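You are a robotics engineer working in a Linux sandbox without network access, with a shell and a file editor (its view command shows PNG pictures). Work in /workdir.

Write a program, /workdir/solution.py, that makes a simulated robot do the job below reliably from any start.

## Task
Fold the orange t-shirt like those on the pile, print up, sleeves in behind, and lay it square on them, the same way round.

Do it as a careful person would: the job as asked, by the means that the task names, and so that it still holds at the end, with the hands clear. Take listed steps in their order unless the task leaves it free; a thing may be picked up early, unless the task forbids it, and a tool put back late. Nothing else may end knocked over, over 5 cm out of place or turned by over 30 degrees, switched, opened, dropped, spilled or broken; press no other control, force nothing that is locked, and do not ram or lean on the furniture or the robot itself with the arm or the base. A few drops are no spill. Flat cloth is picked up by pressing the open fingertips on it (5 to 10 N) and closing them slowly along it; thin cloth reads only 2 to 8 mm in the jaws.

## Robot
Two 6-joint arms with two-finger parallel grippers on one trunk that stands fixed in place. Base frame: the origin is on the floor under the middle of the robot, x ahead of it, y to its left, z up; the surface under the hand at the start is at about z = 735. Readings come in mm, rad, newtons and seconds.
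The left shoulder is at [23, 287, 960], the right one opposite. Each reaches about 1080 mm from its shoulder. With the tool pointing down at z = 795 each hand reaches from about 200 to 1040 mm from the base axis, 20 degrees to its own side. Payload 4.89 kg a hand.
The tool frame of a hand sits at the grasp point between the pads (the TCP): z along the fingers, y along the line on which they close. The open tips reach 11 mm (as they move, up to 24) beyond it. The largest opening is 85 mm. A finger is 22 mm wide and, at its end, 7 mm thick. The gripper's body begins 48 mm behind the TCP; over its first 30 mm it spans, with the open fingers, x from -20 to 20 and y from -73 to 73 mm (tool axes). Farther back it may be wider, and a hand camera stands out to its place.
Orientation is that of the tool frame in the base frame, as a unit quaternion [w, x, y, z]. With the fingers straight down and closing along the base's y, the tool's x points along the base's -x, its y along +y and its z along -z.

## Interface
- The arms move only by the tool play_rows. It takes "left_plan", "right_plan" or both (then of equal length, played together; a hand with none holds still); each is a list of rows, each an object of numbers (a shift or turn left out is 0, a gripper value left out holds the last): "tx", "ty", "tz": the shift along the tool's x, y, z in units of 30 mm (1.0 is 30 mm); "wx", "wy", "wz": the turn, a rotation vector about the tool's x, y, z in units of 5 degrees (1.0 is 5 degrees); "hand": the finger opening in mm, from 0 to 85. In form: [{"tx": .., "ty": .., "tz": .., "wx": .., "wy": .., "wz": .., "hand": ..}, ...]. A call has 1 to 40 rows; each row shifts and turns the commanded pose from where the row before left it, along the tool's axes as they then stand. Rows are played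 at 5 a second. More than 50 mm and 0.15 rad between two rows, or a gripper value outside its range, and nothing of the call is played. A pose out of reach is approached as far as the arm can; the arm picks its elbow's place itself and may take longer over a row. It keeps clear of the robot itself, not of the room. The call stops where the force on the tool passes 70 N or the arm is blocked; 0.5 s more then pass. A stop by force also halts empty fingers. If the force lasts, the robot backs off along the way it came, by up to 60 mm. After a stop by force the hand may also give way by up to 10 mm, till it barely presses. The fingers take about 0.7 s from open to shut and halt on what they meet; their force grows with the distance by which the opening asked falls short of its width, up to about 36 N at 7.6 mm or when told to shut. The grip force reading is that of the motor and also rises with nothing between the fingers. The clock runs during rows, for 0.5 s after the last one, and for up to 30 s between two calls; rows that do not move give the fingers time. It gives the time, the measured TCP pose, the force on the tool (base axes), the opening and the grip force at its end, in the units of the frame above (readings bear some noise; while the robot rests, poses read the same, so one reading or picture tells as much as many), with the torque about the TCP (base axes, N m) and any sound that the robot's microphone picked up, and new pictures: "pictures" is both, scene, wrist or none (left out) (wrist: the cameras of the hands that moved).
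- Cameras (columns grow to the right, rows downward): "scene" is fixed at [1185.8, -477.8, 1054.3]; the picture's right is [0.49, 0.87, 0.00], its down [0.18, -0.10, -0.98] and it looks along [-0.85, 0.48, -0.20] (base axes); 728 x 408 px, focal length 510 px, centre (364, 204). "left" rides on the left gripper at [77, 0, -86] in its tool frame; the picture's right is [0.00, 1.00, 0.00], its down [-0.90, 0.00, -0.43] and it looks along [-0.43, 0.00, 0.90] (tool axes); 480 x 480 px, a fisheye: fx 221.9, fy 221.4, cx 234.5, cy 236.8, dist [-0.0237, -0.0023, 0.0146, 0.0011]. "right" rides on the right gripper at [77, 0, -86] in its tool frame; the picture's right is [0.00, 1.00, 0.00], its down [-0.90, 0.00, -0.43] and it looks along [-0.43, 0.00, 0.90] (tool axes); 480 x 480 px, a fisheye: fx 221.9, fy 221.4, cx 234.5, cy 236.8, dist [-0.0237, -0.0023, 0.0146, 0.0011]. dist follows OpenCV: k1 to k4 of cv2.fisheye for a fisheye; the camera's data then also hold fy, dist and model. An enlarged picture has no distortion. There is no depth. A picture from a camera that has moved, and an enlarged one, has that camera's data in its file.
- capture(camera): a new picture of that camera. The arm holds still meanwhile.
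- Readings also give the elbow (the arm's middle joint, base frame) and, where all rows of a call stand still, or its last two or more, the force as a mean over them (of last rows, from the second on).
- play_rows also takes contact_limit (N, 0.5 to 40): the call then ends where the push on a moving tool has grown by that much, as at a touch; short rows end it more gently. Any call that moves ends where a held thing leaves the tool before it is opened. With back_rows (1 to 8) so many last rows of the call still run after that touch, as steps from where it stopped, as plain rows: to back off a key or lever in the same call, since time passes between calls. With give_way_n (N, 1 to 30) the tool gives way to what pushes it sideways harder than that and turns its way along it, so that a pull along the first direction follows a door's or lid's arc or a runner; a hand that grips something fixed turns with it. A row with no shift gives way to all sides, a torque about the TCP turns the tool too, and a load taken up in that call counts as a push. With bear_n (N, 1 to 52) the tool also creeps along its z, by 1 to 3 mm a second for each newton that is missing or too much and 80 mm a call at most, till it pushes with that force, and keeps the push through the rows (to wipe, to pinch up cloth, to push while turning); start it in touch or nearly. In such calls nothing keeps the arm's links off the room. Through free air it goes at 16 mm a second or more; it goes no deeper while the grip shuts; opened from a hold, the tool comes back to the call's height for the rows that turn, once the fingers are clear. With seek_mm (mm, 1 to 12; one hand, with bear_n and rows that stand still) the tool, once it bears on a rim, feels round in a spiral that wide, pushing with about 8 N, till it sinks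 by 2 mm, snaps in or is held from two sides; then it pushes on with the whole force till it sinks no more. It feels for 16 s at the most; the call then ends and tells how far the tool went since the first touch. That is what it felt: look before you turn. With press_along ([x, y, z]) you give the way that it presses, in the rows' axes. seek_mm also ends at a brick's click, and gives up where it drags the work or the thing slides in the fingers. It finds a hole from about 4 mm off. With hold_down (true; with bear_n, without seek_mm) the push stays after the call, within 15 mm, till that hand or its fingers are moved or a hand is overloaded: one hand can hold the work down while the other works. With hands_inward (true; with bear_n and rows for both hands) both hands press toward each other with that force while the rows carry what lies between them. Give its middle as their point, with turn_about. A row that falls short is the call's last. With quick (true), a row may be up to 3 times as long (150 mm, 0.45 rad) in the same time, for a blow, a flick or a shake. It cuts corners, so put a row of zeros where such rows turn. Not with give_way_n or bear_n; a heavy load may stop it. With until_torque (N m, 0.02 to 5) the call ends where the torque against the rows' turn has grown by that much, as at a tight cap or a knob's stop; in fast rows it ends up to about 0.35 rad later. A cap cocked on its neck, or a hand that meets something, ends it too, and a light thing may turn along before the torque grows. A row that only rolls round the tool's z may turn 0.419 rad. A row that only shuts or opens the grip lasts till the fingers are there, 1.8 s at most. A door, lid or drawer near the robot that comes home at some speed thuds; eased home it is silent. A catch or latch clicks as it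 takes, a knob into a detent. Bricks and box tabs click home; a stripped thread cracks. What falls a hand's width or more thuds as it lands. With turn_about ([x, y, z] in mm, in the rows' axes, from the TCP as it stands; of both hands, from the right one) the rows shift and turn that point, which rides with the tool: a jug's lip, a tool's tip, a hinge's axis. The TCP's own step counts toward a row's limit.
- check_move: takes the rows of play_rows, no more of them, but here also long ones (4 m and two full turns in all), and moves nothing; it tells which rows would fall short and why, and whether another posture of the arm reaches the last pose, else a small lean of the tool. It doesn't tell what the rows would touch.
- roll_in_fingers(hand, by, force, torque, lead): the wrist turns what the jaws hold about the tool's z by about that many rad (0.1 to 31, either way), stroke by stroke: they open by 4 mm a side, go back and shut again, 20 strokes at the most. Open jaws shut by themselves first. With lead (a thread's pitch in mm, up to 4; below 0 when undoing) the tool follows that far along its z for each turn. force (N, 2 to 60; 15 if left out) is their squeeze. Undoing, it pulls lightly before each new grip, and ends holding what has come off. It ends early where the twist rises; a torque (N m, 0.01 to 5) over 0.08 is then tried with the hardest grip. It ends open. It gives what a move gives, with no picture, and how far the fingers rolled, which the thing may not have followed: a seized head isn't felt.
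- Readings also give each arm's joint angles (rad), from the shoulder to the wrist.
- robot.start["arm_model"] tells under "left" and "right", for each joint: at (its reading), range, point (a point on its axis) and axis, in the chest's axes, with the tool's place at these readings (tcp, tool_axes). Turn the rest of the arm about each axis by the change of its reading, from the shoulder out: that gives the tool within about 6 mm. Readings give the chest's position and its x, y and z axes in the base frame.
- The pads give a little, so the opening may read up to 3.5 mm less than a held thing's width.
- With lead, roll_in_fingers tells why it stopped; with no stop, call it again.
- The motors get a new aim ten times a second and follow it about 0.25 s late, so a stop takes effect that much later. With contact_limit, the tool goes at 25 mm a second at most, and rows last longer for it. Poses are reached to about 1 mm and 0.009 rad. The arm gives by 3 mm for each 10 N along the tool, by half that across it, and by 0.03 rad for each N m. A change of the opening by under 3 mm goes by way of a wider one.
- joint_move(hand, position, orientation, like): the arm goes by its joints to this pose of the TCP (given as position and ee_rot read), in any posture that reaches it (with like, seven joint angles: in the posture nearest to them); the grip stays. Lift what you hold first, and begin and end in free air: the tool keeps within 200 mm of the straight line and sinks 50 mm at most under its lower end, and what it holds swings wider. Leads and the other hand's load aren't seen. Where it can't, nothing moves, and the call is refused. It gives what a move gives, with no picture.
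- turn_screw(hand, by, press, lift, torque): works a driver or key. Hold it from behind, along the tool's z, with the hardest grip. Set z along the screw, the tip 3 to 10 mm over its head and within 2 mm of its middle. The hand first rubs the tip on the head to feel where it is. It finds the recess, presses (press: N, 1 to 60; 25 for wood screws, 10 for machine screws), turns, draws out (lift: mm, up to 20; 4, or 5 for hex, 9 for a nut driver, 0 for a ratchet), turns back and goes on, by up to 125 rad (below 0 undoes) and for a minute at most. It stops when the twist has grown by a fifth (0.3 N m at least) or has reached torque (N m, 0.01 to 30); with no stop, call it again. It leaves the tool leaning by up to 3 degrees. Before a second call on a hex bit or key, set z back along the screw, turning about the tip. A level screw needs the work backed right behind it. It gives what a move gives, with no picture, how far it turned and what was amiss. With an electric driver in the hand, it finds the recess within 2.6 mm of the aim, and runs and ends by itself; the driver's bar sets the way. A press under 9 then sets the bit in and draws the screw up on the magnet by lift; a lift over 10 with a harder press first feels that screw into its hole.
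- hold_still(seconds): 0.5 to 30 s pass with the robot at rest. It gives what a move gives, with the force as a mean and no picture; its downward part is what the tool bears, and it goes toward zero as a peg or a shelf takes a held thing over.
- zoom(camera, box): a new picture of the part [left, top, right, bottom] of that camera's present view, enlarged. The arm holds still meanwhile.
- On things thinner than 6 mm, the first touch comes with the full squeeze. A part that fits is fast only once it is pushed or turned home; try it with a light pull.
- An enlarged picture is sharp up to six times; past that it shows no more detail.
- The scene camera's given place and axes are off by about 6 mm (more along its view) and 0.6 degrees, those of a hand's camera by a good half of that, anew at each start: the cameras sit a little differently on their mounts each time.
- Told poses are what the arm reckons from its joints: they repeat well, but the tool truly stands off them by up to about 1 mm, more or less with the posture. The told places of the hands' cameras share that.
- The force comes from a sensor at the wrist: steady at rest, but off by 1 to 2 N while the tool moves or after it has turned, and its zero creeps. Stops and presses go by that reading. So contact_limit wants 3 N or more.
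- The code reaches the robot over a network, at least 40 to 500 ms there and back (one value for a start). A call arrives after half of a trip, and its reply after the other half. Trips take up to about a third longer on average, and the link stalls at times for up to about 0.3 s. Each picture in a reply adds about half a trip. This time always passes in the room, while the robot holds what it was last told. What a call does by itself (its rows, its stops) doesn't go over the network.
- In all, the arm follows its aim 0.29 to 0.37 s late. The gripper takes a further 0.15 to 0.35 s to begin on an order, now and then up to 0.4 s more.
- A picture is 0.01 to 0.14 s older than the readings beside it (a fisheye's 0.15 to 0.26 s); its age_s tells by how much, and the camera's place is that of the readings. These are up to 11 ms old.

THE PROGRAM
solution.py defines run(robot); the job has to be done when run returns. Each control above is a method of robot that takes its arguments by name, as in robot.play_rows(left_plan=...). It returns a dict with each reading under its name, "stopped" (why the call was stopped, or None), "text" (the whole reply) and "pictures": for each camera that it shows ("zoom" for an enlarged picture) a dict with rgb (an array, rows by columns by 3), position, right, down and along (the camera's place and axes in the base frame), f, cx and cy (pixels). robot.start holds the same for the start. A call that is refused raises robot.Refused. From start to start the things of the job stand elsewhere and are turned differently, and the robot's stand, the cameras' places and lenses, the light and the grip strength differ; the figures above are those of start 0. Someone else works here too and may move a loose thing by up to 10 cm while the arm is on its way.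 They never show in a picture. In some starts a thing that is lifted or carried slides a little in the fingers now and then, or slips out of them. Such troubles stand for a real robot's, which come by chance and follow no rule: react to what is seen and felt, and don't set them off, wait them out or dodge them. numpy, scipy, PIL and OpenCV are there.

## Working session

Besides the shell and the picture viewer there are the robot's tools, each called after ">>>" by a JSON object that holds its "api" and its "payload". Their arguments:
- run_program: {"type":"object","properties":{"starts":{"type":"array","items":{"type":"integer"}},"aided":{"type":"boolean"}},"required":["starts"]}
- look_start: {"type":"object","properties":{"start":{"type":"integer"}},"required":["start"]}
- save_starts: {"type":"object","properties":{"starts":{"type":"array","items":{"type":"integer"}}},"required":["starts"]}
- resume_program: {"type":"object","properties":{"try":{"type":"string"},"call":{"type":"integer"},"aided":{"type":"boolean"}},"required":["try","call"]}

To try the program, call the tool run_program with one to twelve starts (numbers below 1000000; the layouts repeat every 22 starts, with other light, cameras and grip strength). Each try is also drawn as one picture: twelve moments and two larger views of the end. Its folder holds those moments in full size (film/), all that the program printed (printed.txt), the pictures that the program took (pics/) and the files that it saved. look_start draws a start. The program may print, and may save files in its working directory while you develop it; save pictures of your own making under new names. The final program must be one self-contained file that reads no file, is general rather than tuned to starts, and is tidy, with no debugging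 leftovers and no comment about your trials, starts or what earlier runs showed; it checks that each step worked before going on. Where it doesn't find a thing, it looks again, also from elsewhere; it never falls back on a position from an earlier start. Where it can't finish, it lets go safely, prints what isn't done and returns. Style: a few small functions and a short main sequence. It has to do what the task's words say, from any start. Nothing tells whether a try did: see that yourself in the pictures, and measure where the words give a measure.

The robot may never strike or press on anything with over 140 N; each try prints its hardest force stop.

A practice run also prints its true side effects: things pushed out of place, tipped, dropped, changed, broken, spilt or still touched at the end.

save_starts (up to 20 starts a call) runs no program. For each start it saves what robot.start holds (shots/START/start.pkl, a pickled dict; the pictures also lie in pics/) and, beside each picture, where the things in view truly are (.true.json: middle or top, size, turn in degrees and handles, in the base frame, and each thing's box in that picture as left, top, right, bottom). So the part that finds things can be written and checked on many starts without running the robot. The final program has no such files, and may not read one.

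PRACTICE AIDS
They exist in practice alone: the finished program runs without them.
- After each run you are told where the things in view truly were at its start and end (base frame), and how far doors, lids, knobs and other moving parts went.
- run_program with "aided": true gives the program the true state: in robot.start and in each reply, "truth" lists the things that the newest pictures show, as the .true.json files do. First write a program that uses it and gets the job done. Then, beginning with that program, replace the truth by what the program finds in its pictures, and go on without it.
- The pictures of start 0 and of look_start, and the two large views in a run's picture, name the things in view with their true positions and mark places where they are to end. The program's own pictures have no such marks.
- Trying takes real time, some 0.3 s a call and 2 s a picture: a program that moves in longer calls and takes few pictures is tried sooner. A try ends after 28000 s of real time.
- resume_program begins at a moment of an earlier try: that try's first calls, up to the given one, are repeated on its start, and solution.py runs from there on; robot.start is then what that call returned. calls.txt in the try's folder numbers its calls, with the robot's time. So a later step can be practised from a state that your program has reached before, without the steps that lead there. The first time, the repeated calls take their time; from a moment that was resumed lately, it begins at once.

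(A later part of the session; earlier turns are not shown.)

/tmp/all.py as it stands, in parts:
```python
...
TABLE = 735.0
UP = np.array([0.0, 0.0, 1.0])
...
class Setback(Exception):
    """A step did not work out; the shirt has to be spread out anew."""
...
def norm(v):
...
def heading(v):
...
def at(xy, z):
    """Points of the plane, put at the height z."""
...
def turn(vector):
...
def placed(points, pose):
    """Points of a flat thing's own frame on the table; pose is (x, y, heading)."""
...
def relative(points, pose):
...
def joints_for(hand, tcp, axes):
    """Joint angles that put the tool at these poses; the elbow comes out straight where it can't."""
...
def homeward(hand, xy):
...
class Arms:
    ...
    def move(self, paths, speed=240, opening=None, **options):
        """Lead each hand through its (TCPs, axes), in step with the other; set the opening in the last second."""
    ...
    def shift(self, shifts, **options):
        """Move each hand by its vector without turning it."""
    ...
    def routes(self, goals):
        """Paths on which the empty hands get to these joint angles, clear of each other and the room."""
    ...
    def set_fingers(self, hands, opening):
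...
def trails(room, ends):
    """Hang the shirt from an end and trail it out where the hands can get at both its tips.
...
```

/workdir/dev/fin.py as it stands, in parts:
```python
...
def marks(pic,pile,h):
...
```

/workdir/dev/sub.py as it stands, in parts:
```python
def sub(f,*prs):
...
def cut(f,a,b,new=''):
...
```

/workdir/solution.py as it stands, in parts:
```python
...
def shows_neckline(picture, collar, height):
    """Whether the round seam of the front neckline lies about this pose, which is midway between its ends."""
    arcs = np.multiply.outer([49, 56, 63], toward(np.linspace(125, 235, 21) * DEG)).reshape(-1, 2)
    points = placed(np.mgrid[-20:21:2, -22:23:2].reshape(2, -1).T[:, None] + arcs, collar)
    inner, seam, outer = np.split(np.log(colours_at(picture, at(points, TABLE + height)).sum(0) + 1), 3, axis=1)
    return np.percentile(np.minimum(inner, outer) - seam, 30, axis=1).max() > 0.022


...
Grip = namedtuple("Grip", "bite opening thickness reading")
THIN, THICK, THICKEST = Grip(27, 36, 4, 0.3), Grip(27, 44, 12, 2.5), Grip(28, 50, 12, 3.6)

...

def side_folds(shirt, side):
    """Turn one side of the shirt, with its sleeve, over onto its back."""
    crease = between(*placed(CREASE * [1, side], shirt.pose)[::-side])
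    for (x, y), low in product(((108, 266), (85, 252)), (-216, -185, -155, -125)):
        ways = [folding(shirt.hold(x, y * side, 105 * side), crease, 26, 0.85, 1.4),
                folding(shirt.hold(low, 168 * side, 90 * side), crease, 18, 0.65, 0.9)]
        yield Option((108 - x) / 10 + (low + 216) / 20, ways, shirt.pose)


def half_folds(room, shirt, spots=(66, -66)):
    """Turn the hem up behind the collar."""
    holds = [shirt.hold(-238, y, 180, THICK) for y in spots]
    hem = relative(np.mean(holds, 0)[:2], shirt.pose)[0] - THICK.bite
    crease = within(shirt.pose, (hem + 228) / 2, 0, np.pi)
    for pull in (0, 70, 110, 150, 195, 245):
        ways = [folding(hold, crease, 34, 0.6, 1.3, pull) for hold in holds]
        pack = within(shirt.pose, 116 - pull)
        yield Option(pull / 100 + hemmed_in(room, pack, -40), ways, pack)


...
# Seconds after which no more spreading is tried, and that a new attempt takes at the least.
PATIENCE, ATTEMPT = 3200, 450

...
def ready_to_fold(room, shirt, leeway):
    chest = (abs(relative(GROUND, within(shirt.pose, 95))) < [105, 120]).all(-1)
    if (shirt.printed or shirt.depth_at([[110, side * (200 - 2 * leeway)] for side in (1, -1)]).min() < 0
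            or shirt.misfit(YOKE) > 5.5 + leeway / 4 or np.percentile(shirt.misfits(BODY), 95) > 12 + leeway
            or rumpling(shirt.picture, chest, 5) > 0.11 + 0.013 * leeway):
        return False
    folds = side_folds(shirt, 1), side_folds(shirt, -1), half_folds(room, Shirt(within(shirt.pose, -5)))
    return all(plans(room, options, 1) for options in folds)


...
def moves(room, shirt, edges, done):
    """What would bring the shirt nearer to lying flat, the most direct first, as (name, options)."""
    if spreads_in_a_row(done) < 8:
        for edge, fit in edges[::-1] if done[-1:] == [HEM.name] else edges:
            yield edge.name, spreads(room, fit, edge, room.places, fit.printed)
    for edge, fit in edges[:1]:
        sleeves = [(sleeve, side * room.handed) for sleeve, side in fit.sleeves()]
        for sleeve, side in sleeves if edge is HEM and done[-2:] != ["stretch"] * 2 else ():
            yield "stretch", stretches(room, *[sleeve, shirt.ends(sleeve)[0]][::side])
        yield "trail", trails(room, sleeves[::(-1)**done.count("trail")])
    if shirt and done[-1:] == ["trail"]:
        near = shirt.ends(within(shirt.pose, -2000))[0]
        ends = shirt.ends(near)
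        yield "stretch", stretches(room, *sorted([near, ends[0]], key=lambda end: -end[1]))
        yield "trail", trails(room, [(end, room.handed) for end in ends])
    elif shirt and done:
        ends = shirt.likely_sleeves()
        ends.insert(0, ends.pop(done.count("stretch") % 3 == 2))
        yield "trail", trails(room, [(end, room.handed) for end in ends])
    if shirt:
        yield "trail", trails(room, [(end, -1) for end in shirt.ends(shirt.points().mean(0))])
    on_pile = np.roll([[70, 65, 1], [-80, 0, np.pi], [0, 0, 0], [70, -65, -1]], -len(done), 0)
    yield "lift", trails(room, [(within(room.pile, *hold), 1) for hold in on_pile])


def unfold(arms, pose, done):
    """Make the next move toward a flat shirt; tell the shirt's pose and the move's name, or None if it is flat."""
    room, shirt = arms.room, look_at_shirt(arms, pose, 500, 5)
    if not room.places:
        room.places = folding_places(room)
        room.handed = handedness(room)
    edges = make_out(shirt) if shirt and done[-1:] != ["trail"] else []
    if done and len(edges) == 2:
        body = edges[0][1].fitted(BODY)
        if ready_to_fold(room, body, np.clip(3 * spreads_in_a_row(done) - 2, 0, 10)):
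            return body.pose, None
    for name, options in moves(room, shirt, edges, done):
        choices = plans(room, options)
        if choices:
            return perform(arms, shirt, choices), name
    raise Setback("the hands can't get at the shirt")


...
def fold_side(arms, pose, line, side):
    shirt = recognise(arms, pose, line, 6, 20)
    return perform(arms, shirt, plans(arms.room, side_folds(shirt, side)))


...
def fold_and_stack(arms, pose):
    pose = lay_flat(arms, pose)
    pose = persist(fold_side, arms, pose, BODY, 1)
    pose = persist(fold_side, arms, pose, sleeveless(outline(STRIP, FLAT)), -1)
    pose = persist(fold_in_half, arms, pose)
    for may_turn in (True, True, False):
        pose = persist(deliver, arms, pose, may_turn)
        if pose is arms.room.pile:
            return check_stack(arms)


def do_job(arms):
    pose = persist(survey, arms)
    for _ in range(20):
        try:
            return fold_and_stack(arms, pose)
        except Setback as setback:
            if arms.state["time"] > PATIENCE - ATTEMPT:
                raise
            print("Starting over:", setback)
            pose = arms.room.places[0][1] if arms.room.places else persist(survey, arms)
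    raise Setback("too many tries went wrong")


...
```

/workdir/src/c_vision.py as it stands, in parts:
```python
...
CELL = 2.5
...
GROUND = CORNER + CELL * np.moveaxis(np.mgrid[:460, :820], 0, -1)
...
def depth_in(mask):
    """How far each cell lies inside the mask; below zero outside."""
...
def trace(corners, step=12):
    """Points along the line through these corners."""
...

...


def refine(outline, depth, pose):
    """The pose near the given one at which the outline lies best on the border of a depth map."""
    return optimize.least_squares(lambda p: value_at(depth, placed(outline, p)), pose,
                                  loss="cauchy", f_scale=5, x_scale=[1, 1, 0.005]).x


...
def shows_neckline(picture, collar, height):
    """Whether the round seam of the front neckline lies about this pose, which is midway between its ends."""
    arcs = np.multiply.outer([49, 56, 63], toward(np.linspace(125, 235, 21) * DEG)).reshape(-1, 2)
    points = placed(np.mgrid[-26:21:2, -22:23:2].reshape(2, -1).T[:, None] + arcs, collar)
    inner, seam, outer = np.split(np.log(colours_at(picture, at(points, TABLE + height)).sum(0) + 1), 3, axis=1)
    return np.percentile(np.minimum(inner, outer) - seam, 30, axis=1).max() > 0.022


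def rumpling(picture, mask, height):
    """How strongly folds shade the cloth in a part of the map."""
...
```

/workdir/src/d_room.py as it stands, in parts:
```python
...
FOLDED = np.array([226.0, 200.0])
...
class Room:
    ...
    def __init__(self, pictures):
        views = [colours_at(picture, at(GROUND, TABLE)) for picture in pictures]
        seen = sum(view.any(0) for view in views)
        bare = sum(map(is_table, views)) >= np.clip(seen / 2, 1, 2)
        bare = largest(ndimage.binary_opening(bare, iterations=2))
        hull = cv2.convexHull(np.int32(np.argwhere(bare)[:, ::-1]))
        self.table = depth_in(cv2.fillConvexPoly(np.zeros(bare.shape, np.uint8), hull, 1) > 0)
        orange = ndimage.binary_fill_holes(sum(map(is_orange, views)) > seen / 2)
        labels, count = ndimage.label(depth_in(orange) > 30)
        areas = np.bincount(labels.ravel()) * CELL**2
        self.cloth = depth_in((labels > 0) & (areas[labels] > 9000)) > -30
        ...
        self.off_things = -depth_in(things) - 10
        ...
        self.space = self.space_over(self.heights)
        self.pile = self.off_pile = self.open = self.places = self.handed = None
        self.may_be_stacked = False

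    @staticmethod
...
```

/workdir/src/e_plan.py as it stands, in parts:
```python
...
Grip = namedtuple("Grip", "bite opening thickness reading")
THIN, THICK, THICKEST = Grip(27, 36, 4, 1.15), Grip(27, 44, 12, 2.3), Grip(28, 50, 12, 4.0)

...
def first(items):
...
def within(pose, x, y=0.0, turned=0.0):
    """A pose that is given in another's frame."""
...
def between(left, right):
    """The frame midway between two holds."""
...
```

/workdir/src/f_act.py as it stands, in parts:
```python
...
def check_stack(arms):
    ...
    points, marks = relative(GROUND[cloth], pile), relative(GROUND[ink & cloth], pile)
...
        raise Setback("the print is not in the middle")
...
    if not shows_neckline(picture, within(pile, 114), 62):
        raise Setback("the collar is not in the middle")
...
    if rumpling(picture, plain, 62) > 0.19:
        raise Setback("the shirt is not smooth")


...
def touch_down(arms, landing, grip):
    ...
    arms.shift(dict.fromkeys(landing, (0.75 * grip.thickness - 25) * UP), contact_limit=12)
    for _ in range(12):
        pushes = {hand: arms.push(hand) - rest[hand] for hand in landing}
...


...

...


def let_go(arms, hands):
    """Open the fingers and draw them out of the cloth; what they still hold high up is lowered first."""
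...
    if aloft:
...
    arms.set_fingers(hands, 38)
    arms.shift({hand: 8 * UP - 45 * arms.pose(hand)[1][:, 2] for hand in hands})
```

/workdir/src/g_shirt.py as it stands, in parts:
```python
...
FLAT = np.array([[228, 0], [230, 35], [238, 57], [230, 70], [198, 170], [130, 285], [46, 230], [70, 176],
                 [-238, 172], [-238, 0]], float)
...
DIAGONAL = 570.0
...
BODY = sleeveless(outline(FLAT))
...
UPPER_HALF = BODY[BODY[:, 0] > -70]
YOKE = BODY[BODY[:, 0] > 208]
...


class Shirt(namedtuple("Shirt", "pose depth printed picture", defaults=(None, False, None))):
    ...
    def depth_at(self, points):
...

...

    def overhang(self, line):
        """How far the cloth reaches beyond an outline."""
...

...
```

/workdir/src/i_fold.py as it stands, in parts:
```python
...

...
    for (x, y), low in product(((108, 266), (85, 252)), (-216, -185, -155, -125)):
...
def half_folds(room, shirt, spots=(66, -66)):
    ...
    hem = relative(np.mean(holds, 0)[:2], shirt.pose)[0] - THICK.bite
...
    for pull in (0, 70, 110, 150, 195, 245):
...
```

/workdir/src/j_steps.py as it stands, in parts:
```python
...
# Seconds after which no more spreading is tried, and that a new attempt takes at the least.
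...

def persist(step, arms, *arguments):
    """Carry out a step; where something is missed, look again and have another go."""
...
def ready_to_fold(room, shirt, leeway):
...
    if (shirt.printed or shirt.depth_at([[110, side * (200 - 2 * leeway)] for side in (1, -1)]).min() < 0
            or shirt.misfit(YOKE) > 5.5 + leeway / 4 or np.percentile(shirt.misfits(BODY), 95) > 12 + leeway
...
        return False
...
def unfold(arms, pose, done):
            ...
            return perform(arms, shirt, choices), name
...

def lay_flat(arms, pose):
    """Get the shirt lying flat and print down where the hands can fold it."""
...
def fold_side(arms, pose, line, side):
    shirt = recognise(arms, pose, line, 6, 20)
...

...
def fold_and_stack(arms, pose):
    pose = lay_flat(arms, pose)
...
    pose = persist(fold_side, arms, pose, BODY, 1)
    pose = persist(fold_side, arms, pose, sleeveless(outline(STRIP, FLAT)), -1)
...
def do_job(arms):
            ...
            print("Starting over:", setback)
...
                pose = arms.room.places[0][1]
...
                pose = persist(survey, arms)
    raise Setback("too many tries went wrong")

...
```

View /workdir/v/a.png

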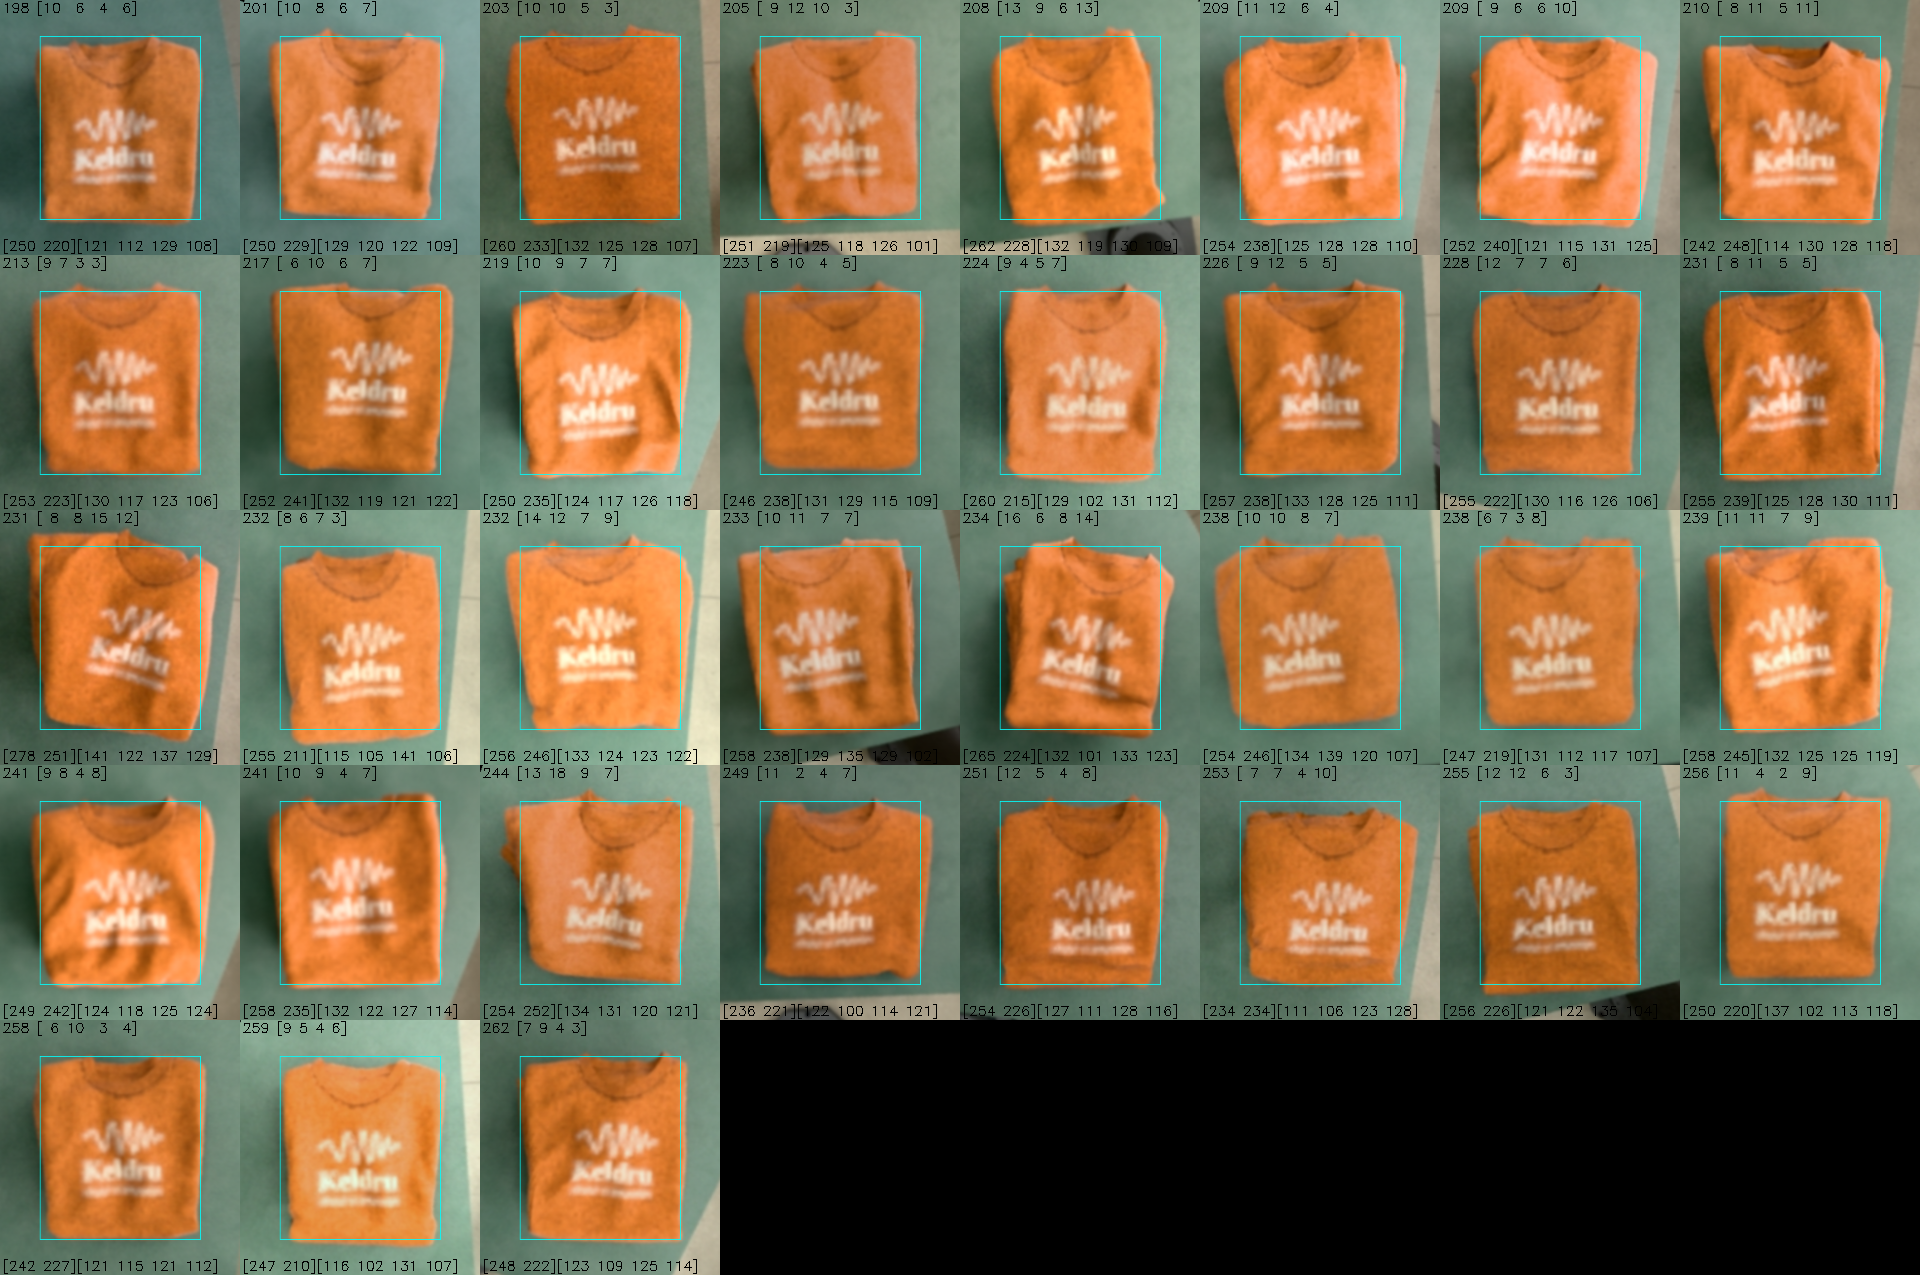

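```bash
cd /workdir; python3 - <<'E'
import sys;sys.path.insert(0,'dev')
from sub import *
sub('src/e_plan.py','Grip(27, 36, 4, 0.3), Grip(27, 44, 12, 2.5), Grip(28, 50, 12, 3.6)','Grip(27, 36, 4, 1.15), Grip(27, 44, 12, 2.3), Grip(28, 50, 12, 4.0)')
sub('src/c_vision.py','''def refine(''','''def patch(pose, size):
    """The map of a rectangle of this size about a pose."""
    return (abs(relative(GROUND, pose)) < np.divide(size, 2)).all(-1)


def refine(''','np.mgrid[-20:21:2, -22:23:2]','np.mgrid[-26:21:2, -22:23:2]')
sub('src/d_room.py','''self.places = self.handed = None
''','''self.places = self.handed = None
        self.shirt_on_pile = False
''')
sub('src/g_shirt.py','''YOKE = BODY[BODY[:, 0] > 208]
''','''YOKE = BODY[BODY[:, 0] > 208]
COLLAR = trace([[224, 88], *FLAT[3::-1], *FLAT[1:4] * [1, -1], [224, -88]], 3)
''','''    def overhang(self''','''    def collar_offset(self):
        """How far the collar lies to the left of its place, whatever the slope of the shoulders."""
        shifts = np.arange(-22, 23)
        depths = self.depth_at(COLLAR[:, None] + np.outer(shifts, [0, 1]))
        return shifts[np.polyfit(COLLAR[:, 1], depths, 3, full=True)[1].argmin()]

    def overhang(self''')
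sub('src/i_fold.py','''def side_folds(shirt, side):
    """Turn one side of the shirt, with its sleeve, over onto its back."""
    crease = between(*placed(CREASE * [1, side], shirt.pose)[::-side])''','''def side_folds(shirt, side, offset=0):
    """Turn one side of the shirt, with its sleeve, over onto its back; offset shifts the crease at the shoulder."""
    crease = between(*placed(CREASE * [1, side] + [[0, offset], [0, 0]], shirt.pose)[::-side])''','(hem + 228)','(hem + 225)')
cut('src/f_act.py','    if len(marks) * CELL**2 < 2500','''    if rumpling(''','''    if len(marks) * CELL**2 < 2500 or (abs(marks.mean(0) - [-24, 0]) > [22, 20]).any():
        raise Setback("the print is not in the middle")
    if (abs(points) > FOLDED / 2 + 28).any() or (np.ptp(points, axis=0) > FOLDED + 36).any():
        raise Setback("the shirt doesn't match the pile's edges")
    extents = np.percentile(np.c_[points, -points], [94, 97, 100], axis=0)
    if np.diff(extents, 2, axis=0).max() > 15:
        raise Setback("a part of the shirt sticks out")
    if not shows_neckline(picture, within(pile, 114), 62):
        raise Setback("the collar is not in the middle")
    plain = patch(within(pile, -25), 152) & (depth_in(ink) < -8)
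''')
cut('src/f_act.py','def let_go(',None,'''def hoist(arms, hand):
    """Bring the shirt, which hangs from this hand alone, high over the most open part of the table."""
    handy = abs(norm(homeward(hand, GROUND)) - 730) < 130
    spot = GROUND[handy][arms.room.open[handy].argmax()]
    axes = turn(heading(homeward(hand, spot)) * UP) @ turn([0, 1, 0]) @ np.diag([1, -1, -1])
    arms.move(arms.routes({hand: joints_for(hand, at(spot, TABLE + DIAGONAL), axes)}))


def let_go(arms, hands):
    """Open the fingers and draw them out of the cloth; what they still hold high up is lowered first."""
    aloft = [hand for hand in hands if arms.holds(hand) and arms.pose(hand)[0][2] > TABLE + 150]
    if len(aloft) == 1:
        hoist(arms, *aloft)
    if aloft:
        tcps = np.array([arms.pose(hand)[0] for hand in aloft])
        arms.shift(dict(zip(aloft, at(0.4 * (tcps.mean(0) - tcps), TABLE + 130 - tcps[:, 2]))))
    arms.set_fingers(hands, 38)
    arms.shift({hand: 8 * UP - 45 * arms.pose(hand)[1][:, 2] for hand in hands})


''')
sub('src/j_steps.py','3200, 450','2700, 500',
'''    chest = (abs(relative(GROUND, within(shirt.pose, 95))) < [105, 120]).all(-1)
''','''    parts = patch(within(shirt.pose, 95), [210, 240]), patch(within(shirt.pose, -90), [220, 300]) & (shirt.depth > 15)
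''','''or rumpling(shirt.picture, chest, 5) > 0.11 + 0.013 * leeway):''','''or max(rumpling(shirt.picture, part, 5) for part in parts) > 0.11 + 0.008 * leeway):''',
'''    on_pile = np.roll([[70, 65, 1], [-80, 0, np.pi], [0, 0, 0], [70, -65, -1]], -len(done), 0)
    yield "lift", trails(room, [(within(room.pile, *hold), 1) for hold in on_pile])
''','''    if room.shirt_on_pile:
        holds = np.roll([[70, 65, 1], [-80, 0, np.pi], [0, 0, 0], [70, -65, -1]], -len(done), 0)
        yield "lift", trails(room, [(within(room.pile, *hold), 1) for hold in holds])
''',
'''    raise Setback("the hands can't get at the shirt")''','''    raise Setback("the hands can't get at the shirt" if shirt else "the shirt is nowhere to be seen")''',
'side_folds(shirt, side)))','side_folds(shirt, side, 0.8 * shirt.collar_offset())))',
'''    pose = lay_flat(arms, pose)
''','''    pose = lay_flat(arms, pose)
    arms.room.shirt_on_pile = False
''',
'''    for may_turn in (True, True, False):
        pose = persist(deliver, arms, pose, may_turn)''','''    arms.room.shirt_on_pile = True
    for may_tow in (True, True, False):
        pose = persist(deliver, arms, pose, may_tow)''',
'''            pose = arms.room.places[0][1] if arms.room.places else persist(survey, arms)
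''','''            if arms.room.places:
                pose = arms.room.places[0][1]
            elif not arms.room.shirt_on_pile:
                pose = persist(survey, arms)
''','range(20)','range(12)')
for f in ('j_steps','d_room'): sub(f'src/{f}.py','shirt_on_pile','may_be_stacked')
E
cat src/*.py > /tmp/all.py; awk 'length>120' /tmp/all.py; sed -n '/^def let_go/,$p' /tmp/all.py
```

```text
def let_go(arms, hands):
    """Open the fingers and draw them out of the cloth; what they still hold high up is lowered first."""
    aloft = [hand for hand in hands if arms.holds(hand) and arms.pose(hand)[0][2] > TABLE + 150]
    if len(aloft) == 1:
        hoist(arms, *aloft)
    if aloft:
        tcps = np.array([arms.pose(hand)[0] for hand in aloft])
        arms.shift(dict(zip(aloft, at(0.4 * (tcps.mean(0) - tcps), TABLE + 130 - tcps[:, 2]))))
    arms.set_fingers(hands, 38)
    arms.shift({hand: 8 * UP - 45 * arms.pose(hand)[1][:, 2] for hand in hands})


# ---------------------------------------------------------------- the shirt

# Left halves of outlines, from the neck round to the middle of the lower edge; x points to the collar.
FLAT = np.array([[228, 0], [230, 35], [238, 57], [230, 70], [198, 170], [130, 285], [46, 230], [70, 176],
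                 [-238, 172], [-238, 0]], float)
STRIP = np.array([*FLAT[:4], [219, 102], [-238, 89], [-238, 0]])
PACK = np.array([*STRIP[:5], [0, 96], [0, 0]]) - [119, 0]
DIAGONAL = 570.0


def outline(left_half, right_half=None):
    return trace(np.concatenate([left_half, (left_half if right_half is None else right_half)[::-1] * [1, -1]]))


def sleeveless(line):
    return line[(abs(line[:, 1]) < 170) | (line[:, 0] < 25)]


BODY = sleeveless(outline(FLAT))
LOWER_HALF = BODY[BODY[:, 0] < -30]
UPPER_HALF = BODY[BODY[:, 0] > -70]
YOKE = BODY[BODY[:, 0] > 208]
COLLAR = trace([[224, 88], *FLAT[3::-1], *FLAT[1:4] * [1, -1], [224, -88]], 3)


class Shirt(namedtuple("Shirt", "pose depth printed picture", defaults=(None, False, None))):
    """The shirt's pose, a map of how deep each spot lies in it, and whether its print shows; or a pose to come."""

    def points(self):
        return GROUND[self.depth > 0]

    def hold(self, x, y, normal, grip=THIN):
        """The hold on the edge that runs near a point of the shirt, with the outward normal in degrees."""
        spot, steps = within(self.pose, x, y, normal * DEG), np.arange(-110, 51)
        if self.depth is None:
            return within(spot, -grip.bite)
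        inside = value_at(self.depth, spot[:2] + np.outer(steps, toward(spot[2]))) > 0
        if not inside.any():
            raise Setback("an edge of the shirt is missing")
        return within(spot, steps[inside].max() - grip.bite)

    def tips(self, spots):
        """Holds at these points of the edge, but none close to an earlier one."""
        points, holds = self.points(), []
        for spot in spots:
            hold = within(np.r_[spot, heading(spot - points[norm(points - spot) < 60].mean(0))], -THIN.bite)
            if all(span([hold, other]) > 45 for other in holds):
                holds.append(hold)
        return holds

    def ends(self, origin):
        """Holds at the outermost points, the farthest from origin first."""
        hull = cv2.convexHull(np.float32(self.points()))[:, 0]
        return self.tips(hull[np.argsort(-norm(hull - origin[:2]))])

    def sleeves(self):
        """Holds at the tips of the sleeves, with 1 for the shirt's own left one and -1 for the right."""
        for side in (1, -1):
            tip, corner = placed([FLAT[5] * [1, side], FLAT[-2] * [1, -side]], self.pose)
            for end in [end for end in self.ends(corner) if norm(end[:2] - tip) < 150][:1]:
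                yield end, -side if self.printed else side

    def likely_sleeves(self):
        """Holds at the corners; first come those that are sharp and have a notch like an armpit beside them."""
        points, rim = self.points(), GROUND[abs(self.depth) < CELL]
        hull = cv2.convexHull(np.float32(rim))
        notch = np.array([cv2.pointPolygonTest(hull, point, True) for point in rim])
        return self.tips(sorted(self.corners(), key=lambda corner: (norm(points - corner) < 100).sum() / 50
                                - notch[norm(rim - corner) < 130].max()))

    def corners(self):
        return cv2.approxPolyDP(cv2.convexHull(np.float32(self.points())), 12, True)[:, 0]

    def depth_at(self, points):
        return value_at(self.depth, placed(points, self.pose))

    def misfits(self, line):
        return abs(self.depth_at(line))

    def misfit(self, line):
        return np.minimum(self.misfits(line), 30).mean()

    def collar_offset(self):
        """How far the collar lies to the left of its place, whatever the slope of the shoulders."""
        shifts = np.arange(-22, 23)
        depths = self.depth_at(COLLAR[:, None] + np.outer(shifts, [0, 1]))
        return shifts[np.polyfit(COLLAR[:, 1], depths, 3, full=True)[1].argmin()]

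    def overhang(self, line):
        """How far the cloth reaches beyond an outline."""
        polygon = np.float32(placed(line, self.pose))
        return -min(cv2.pointPolygonTest(polygon, corner, True) for corner in self.corners().tolist())

    def fitted(self, line, guesses=()):
        """The shirt with the pose, near its present one or a guess, at which this line follows its edge best."""
        guesses = [self.pose, *self.pose + at(70 * toward(np.arange(6) * np.pi / 3), 0), *guesses]
        return min((self._replace(pose=refine(line, self.depth, pose)) for pose in guesses),
                   key=lambda fit: fit.misfit(line))


def find_hem(shirt):
    """The shirt with its true pose if its lower half lies flat; else None."""
    guesses = [within(between(*pair), -FLAT[-1, 0]) for pair in permutations(shirt.corners(), 2)
               if 240 < norm(pair[0] - pair[1]) < 380]
    fit = shirt.fitted(LOWER_HALF, guesses)
    return fit if fit.misfit(LOWER_HALF) < 8.5 and fit.depth_at([-90, 0]) > 135 else None


def find_shoulders(shirt):
    """The shirt with its true pose if its shoulders and one sleeve lie flat; else None."""
    fits = [(7.5, None)]
    for side, (tip, other) in product((1, -1), permutations(shirt.corners(), 2)):
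        if norm(tip - other) > 400:
            line = trace(np.concatenate([FLAT[7::-1], FLAT[:5] * [1, -1]]) * [1, side])
            guess = within(np.r_[tip, between(*[tip, other][::side])[2]], *FLAT[5] * [-1, -side])
            fit = shirt._replace(pose=refine(line, shirt.depth, guess))
            if (fit.depth_at([[120, 0], FLAT[6] * [1, side]]) > [75, -15]).all():
                fits.append((fit.misfit(line), fit))
    return min(fits, key=first)[1]


def find_yoke(shirt):
    """The shirt with its true pose if its upper half lies flat about where it is expected; else None."""
    fit = shirt.fitted(UPPER_HALF)
    near = abs(wrap(fit.pose[2] - shirt.pose[2])) < 0.35 and span([fit.pose, shirt.pose]) < 95
    return fit if near and fit.misfit(UPPER_HALF) < 9 and fit.depth_at([60, 0]) > 125 else None


# ---------------------------------------------------------------- ways to spread the shirt out

# An edge by which two hands spread the shirt: where the left one may take it (x, y, normal; the best first),
# and the descents for it with their costs.
Edge = namedtuple("Edge", "name spots descents")
SHOULDERS = Edge("shoulders", [(201, 158, 25), (197, 171, 50), (192, 180, 70)], [(0, trailing(430, 1.3))])
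HEM = Edge("hem", [(-238, -y, 180) for y in (150, 132, 114, 98, 82)],
           [((45 - drag) / 20, trailing(455, 1.3, drag)) for drag in (45, 15, -15, -50, -90)])


def pinching(room, holds):
    """What it costs to take the cloth up at these holds together."""
    return effort(room, [Option(0, dragging(holds, holds[0], holds[:1], 0), None)])


def trails(room, ends):
    """Hang the shirt from an end and trail it out where the hands can get at both its tips.

    Each end comes with the side to which it is to go: 1 for the left, -1 for the right.
    """
    tips = np.array([[0, 0, 0], [2 * THIN.bite - DIAGONAL, 0, np.pi]])
    cone = [[50, 20], [-225, 95], [-455, 130], [-535, 80]]
    spots, pairs = list(islice(sites(room, cone, [tips[:, None, :2]], 0), 400)), []
    for side in (1, -1):
        places = ((cost + pinching(room, [within(site, *tip) for tip in tips]), site)
                  for cost, site in spots if side * np.sin(site[2]) > 0.4)
        for cost, site in islice((place for place in places if place[0] < np.inf), 20):
            pairs += [(cost + 2 * rank + 30 * (side != wish), end, site) for rank, (end, wish) in enumerate(ends)]
    for cost, end, site in sorted(pairs, key=first):
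        level = (PILE_HEIGHT + 10) * (value_at(room.off_pile, end[:2]) < -20)
        ways = next(laying([end], end, site, np.cos(site[2] - end[2]) < 0, trailing(DIAGONAL - 25, 1.6), 1, level))
        yield Option(cost, ways, within(site, -240))


def stretches(room, left, right):
    """Hang the shirt between two ends that lie far apart, and lay it out with them on these sides."""
    width = span([left, right])
    widen = np.clip(510 / (width + 1), 1, 1.04)
    shape = [[15, widen * width / 2 + 40], [-100, 250], [-235, 190], [-375, 150]]
    jobs = [[[[-60, 240]], [[-350, -80]]], [[[-60, -240]], [[-350, 80]]]]
    for cost, site in sites(room, shape, jobs, -10) if width > 440 else ():
        ahead = np.cos(site[2])
        holds = [left, right] if ahead > 0 else [right, left]
        ways = next(laying(holds, between(*holds), site, False, trailing(360, 1.3), widen))
        yield Option(cost + 5 * (abs(ahead) < 0.5) + 3 * (ahead * room.handed > 0), ways, within(site, -150))


def grip_spots(room, shirt, edge):
    """The best two spots of an edge at which the hands can pinch it together."""
    ranks = sorted(product(range(len(edge.spots)), repeat=2), key=lambda pair: (max(pair), -min(pair)))
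    pairs = [(edge.spots[i], np.multiply(edge.spots[j], [1, -1, -1])) for i, j in ranks]
    return next((pair for pair in pairs if pinching(room, [shirt.hold(*spot) for spot in pair]) < np.inf), pairs[0])


def spreads(room, shirt, edge, places, flip):
    """Hang the shirt from an edge and lay it flat at one of these places."""
    spots = grip_spots(room, shirt, edge)
    holds = [shirt.hold(*spot) for spot in spots]
    for cost, site, descent in sorted(((cost + more, site, descent) for cost, site in places
                                       for more, descent in edge.descents), key=first):
        flat = [Shirt(site).hold(*spot) for spot in spots]
        widen = np.clip((span(flat) + 8) / span(holds), 1, 1.09)
        for ways in laying(holds, between(*holds), between(*flat), flip, descent, widen):
            yield Option(cost, ways, site)


def folding_places(room):
    """Poses of the flat shirt at which the hands can lay it down and make all its folds, with their costs."""
    def costs(shirt):
        yield effort(room, side_folds(shirt, -1))
        yield effort(room, side_folds(shirt, 1))
        yield effort(room, half_folds(room, Shirt(within(shirt.pose, -5))))
        yield effort(room, [landing(room, shirt.pose)])
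        yield 5 * crowding(value_at(room.off_pile, placed(YOKE + [30, 0], shirt.pose)).min(), -60, 50)
        yield 6 * (abs(wrap(shirt.pose[2] - room.pile[2])) < 0.42)
        yield 4 * (effort(room, half_folds(room, Shirt(within(shirt.pose, -30)))) == np.inf)
        yield 0.6 * min(effort(room, spreads(room, shirt, HEM, [(0, shirt.pose)], False)), 15)

    side = np.array([[[90, 228], [90, -8]], [[-155, 141], [-155, 40]]])
    hem = np.array([[-211, 66], [-20, 66]])
    jobs = [side, side * [1, -1], [[[180, 150]] * 2, [[180, -150]] * 2], [hem, hem * [1, -1]]]
    candidates = islice(sites(room, [*FLAT[:5], [135, 265], [25, 240], *FLAT[7:]], jobs, -27, 20), 400)
    places = ((1.3 * cost + total(costs(Shirt(site))), site) for cost, site in candidates)
    places = sorted(islice((place for place in places if place[0] < np.inf), 70), key=first)
    if not places:
        raise Setback("there is no room to fold the shirt")
    return places


def landing(room, site):
    """The end of the ways that spread the shirt by its shoulders."""
    option = next(spreads(room, Shirt(site), SHOULDERS, [(0, site)], False))
    return option._replace(ways=[way[-4:] for way in option.ways])


def handedness(room):
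    """1 if at the best place the shirt's own left shoulder falls to the left hand, else -1."""
    option = landing(room, room.places[0][1])
    _, paths, _ = plans(room, [option])[0]
    return 1 if paths["left"].way is option.ways[0] else -1


# ---------------------------------------------------------------- ways to fold the shirt

CREASE = np.array([[219.0, 114.0], [-238.0, 90.0]])


def side_folds(shirt, side, offset=0):
    """Turn one side of the shirt, with its sleeve, over onto its back; offset shifts the crease at the shoulder."""
    crease = between(*placed(CREASE * [1, side] + [[0, offset], [0, 0]], shirt.pose)[::-side])
    for (x, y), low in product(((108, 266), (85, 252)), (-216, -185, -155, -125)):
        ways = [folding(shirt.hold(x, y * side, 105 * side), crease, 26, 0.85, 1.4),
                folding(shirt.hold(low, 168 * side, 90 * side), crease, 18, 0.65, 0.9)]
        yield Option((108 - x) / 10 + (low + 216) / 20, ways, shirt.pose)


def half_folds(room, shirt, spots=(66, -66)):
    """Turn the hem up behind the collar."""
    holds = [shirt.hold(-238, y, 180, THICK) for y in spots]
    hem = relative(np.mean(holds, 0)[:2], shirt.pose)[0] - THICK.bite
    crease = within(shirt.pose, (hem + 225) / 2, 0, np.pi)
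    for pull in (0, 70, 110, 150, 195, 245):
        ways = [folding(hold, crease, 34, 0.6, 1.3, pull) for hold in holds]
        pack = within(shirt.pose, 116 - pull)
        yield Option(pull / 100 + hemmed_in(room, pack, -40), ways, pack)


def hemmed_in(room, pack, least):
    return 5 * crowding(value_at(room.open, placed(outline(PACK), pack)).min(), least, 50)


def fold_edge(pack):
    """Holds on the fold that are equally far from the collar, so that the pack hangs straight from them."""
    holds = np.array([pack.hold(PACK[-1, 0], y, 180, THICKEST) for y in (75, -75)])
    return [within(pack.pose, relative(holds[:, :2], pack.pose)[:, 0].mean(), y, np.pi) for y in (75, -75)]


def carries(room, pack, steps=21):
    """Hang the pack from its fold as far out over the pile's collars as the hands get, and draw it onto the pile."""
    holds = fold_edge(pack)
    beyond = np.array([[280, 255, 0.2, 1], [280, 218, 0.2, 1], [172, 208, 0.35, 1],
                       [99, 165, 0.5, 0.8], [51, 105, 0.6, 0.8], [0, 63, 0.7, 0.8]])
    above = np.array([[160, 240, 1.2, 1.1], [160, 222, 1.2, 1.1], [135, 210, 1.1, 1.1],
                      [90, 182, 1.0, 1], [42, 130, 0.9, 1], [0, 63, 0.8, 1]])
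    lingering = [4, 1, 1, 1, 1, 1]
    for share in np.linspace(0, 1, steps)**0.7:
        descent = np.repeat(beyond + share * (above - beyond), lingering, 0)
        for ways in laying(holds, between(*holds[::-1]), within(room.pile, -98, 0, np.pi), True, descent, 1.03):
            yield Option(40 * share**4, ways, room.pile)


def carrying(room, pose):
    """What it costs to carry a pack from there to the pile."""
    return effort(room, carries(room, Shirt(pose), 6))


def tows(room, pack):
    """Tow the pack by its fold, along an arc, to where it can be taken up for the pile."""
    holds, options = fold_edge(pack), []
    for spin, length, skid in product(np.linspace(-1.8, 1.8, 13), (70, 130, 200, 280), range(-180, 181, 60)):
        poses = [pack.pose]
        for turning in (1, 1, 1, 1, 1, 0):
            poses.append(within(poses[-1], -length / 6, turning * skid / 5, turning * spin / 5))
        cost = abs(spin) + length / 200 + 250 * spin**2 / length + abs(skid) / 20
        if abs(wrap(poses[-1][2] - room.pile[2])) > 0.6:
            cost += max(hemmed_in(room, pose, 0) for pose in poses[2:])
            options.append(Option(cost, dragging(holds, pack.pose, poses, 0.5), poses[-1]))
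    for option in sorted(options, key=first):
        if effort(room, [option]) < np.inf:
            yield option._replace(cost=option.cost + carrying(room, option.outcome))


# ---------------------------------------------------------------- the steps of the job

# Seconds after which no more spreading is tried, and that a new attempt takes at the least.
PATIENCE, ATTEMPT = 2700, 500


def persist(step, arms, *arguments):
    """Carry out a step; where something is missed, look again and have another go."""
    for arms.misses in range(4):
        try:
            return step(arms, *arguments)
        except Miss as miss:
            reason = str(miss)
            print("Looking again:", reason)
    raise Setback(reason)


def make_out(shirt):
    """The edges by which the shirt can be spread, each with the shirt at the pose that this edge tells."""
    hem = find_hem(shirt)
    top = find_yoke(hem or shirt) or not hem and find_shoulders(shirt)
    if top and shows_neckline(top.picture, within(top.pose, 226), 5) and not hem:
        top = top._replace(printed=True)
    return [(edge, fit) for edge, fit in ((HEM, hem), (SHOULDERS, top)) if fit]


def ready_to_fold(room, shirt, leeway):
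    parts = patch(within(shirt.pose, 95), [210, 240]), patch(within(shirt.pose, -90), [220, 300]) & (shirt.depth > 15)
    if (shirt.printed or shirt.depth_at([[110, side * (200 - 2 * leeway)] for side in (1, -1)]).min() < 0
            or shirt.misfit(YOKE) > 5.5 + leeway / 4 or np.percentile(shirt.misfits(BODY), 95) > 12 + leeway
            or max(rumpling(shirt.picture, part, 5) for part in parts) > 0.11 + 0.008 * leeway):
        return False
    folds = side_folds(shirt, 1), side_folds(shirt, -1), half_folds(room, Shirt(within(shirt.pose, -5)))
    return all(plans(room, options, 1) for options in folds)


def spreads_in_a_row(done):
    return len(list(takewhile(lambda name: name in (SHOULDERS.name, HEM.name), done[::-1])))


def moves(room, shirt, edges, done):
    """What would bring the shirt nearer to lying flat, the most direct first, as (name, options)."""
    if spreads_in_a_row(done) < 8:
        for edge, fit in edges[::-1] if done[-1:] == [HEM.name] else edges:
            yield edge.name, spreads(room, fit, edge, room.places, fit.printed)
    for edge, fit in edges[:1]:
        sleeves = [(sleeve, side * room.handed) for sleeve, side in fit.sleeves()]
        for sleeve, side in sleeves if edge is HEM and done[-2:] != ["stretch"] * 2 else ():
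            yield "stretch", stretches(room, *[sleeve, shirt.ends(sleeve)[0]][::side])
        yield "trail", trails(room, sleeves[::(-1)**done.count("trail")])
    if shirt and done[-1:] == ["trail"]:
        near = shirt.ends(within(shirt.pose, -2000))[0]
        ends = shirt.ends(near)
        yield "stretch", stretches(room, *sorted([near, ends[0]], key=lambda end: -end[1]))
        yield "trail", trails(room, [(end, room.handed) for end in ends])
    elif shirt and done:
        ends = shirt.likely_sleeves()
        ends.insert(0, ends.pop(done.count("stretch") % 3 == 2))
        yield "trail", trails(room, [(end, room.handed) for end in ends])
    if shirt:
        yield "trail", trails(room, [(end, -1) for end in shirt.ends(shirt.points().mean(0))])
    if room.may_be_stacked:
        holds = np.roll([[70, 65, 1], [-80, 0, np.pi], [0, 0, 0], [70, -65, -1]], -len(done), 0)
        yield "lift", trails(room, [(within(room.pile, *hold), 1) for hold in holds])


def unfold(arms, pose, done):
    """Make the next move toward a flat shirt; tell the shirt's pose and the move's name, or None if it is flat."""
    room, shirt = arms.room, look_at_shirt(arms, pose, 500, 5)
    if not room.places:
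        room.places = folding_places(room)
        room.handed = handedness(room)
    edges = make_out(shirt) if shirt and done[-1:] != ["trail"] else []
    if done and len(edges) == 2:
        body = edges[0][1].fitted(BODY)
        if ready_to_fold(room, body, np.clip(3 * spreads_in_a_row(done) - 2, 0, 10)):
            return body.pose, None
    for name, options in moves(room, shirt, edges, done):
        choices = plans(room, options)
        if choices:
            return perform(arms, shirt, choices), name
    raise Setback("the hands can't get at the shirt" if shirt else "the shirt is nowhere to be seen")


def lay_flat(arms, pose):
    """Get the shirt lying flat and print down where the hands can fold it."""
    done = []
    while arms.state["time"] < PATIENCE:
        pose, name = persist(unfold, arms, pose, done)
        if not name:
            return pose
        done.append(name)
    raise Setback("the shirt won't lie flat")


def recognise(arms, pose, line, thickness, tolerance, overhang=np.inf):
    """The shirt, which the step before should have left with this outline."""
    shirt = look_at_shirt(arms, pose, 460, thickness)
    shirt = shirt and shirt.fitted(line)
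    if not shirt or np.percentile(shirt.misfits(line), 90) > tolerance or shirt.overhang(line) > overhang:
        raise Setback("the shirt doesn't lie as it should")
    return shirt


def fold_side(arms, pose, line, side):
    shirt = recognise(arms, pose, line, 6, 20)
    return perform(arms, shirt, plans(arms.room, side_folds(shirt, side, 0.8 * shirt.collar_offset())))


def fold_in_half(arms, pose):
    room, shirt = arms.room, recognise(arms, pose, outline(STRIP), 10, 18, 24)
    choices = plans(room, half_folds(room, shirt), 6) or plans(room, half_folds(room, shirt, [0]))
    choices.sort(key=lambda plan: plan[0] + min(carrying(room, plan[2]), 50))
    return perform(arms, shirt, choices, THICK)


def deliver(arms, pose, may_tow):
    """Carry the pack to the pile, or else tow it to where it can be carried from; tell where it then lies."""
    room = arms.room
    look_at_pile(arms, room.pile[:2])
    pack = recognise(arms, pose, outline(PACK), 15, 18, 30)
    choices = plans(room, carries(room, pack))
    cost = choices[0][0] if choices else np.inf
    if may_tow and cost > 15:
        choices = [plan for plan in plans(room, tows(room, pack)) if plan[0] < cost - 5] or choices
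    return perform(arms, pack, choices, THICKEST, 150)


def fold_and_stack(arms, pose):
    pose = lay_flat(arms, pose)
    arms.room.may_be_stacked = False
    pose = persist(fold_side, arms, pose, BODY, 1)
    pose = persist(fold_side, arms, pose, sleeveless(outline(STRIP, FLAT)), -1)
    pose = persist(fold_in_half, arms, pose)
    arms.room.may_be_stacked = True
    for may_tow in (True, True, False):
        pose = persist(deliver, arms, pose, may_tow)
        if pose is arms.room.pile:
            return check_stack(arms)


def do_job(arms):
    pose = persist(survey, arms)
    for _ in range(12):
        try:
            return fold_and_stack(arms, pose)
        except Setback as setback:
            if arms.state["time"] > PATIENCE - ATTEMPT:
                raise
            print("Starting over:", setback)
            if arms.room.places:
                pose = arms.room.places[0][1]
            elif not arms.room.may_be_stacked:
                pose = persist(survey, arms)
    raise Setback("too many tries went wrong")


def run(robot):
    arms = Arms(robot)
    try:
        do_job(arms)
        print("The shirt lies folded on the pile.")
    except (Setback, robot.Refused) as reason:
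        print("Not done: the shirt is not folded neatly on the pile;", reason)
        let_go(arms, HANDS)
```

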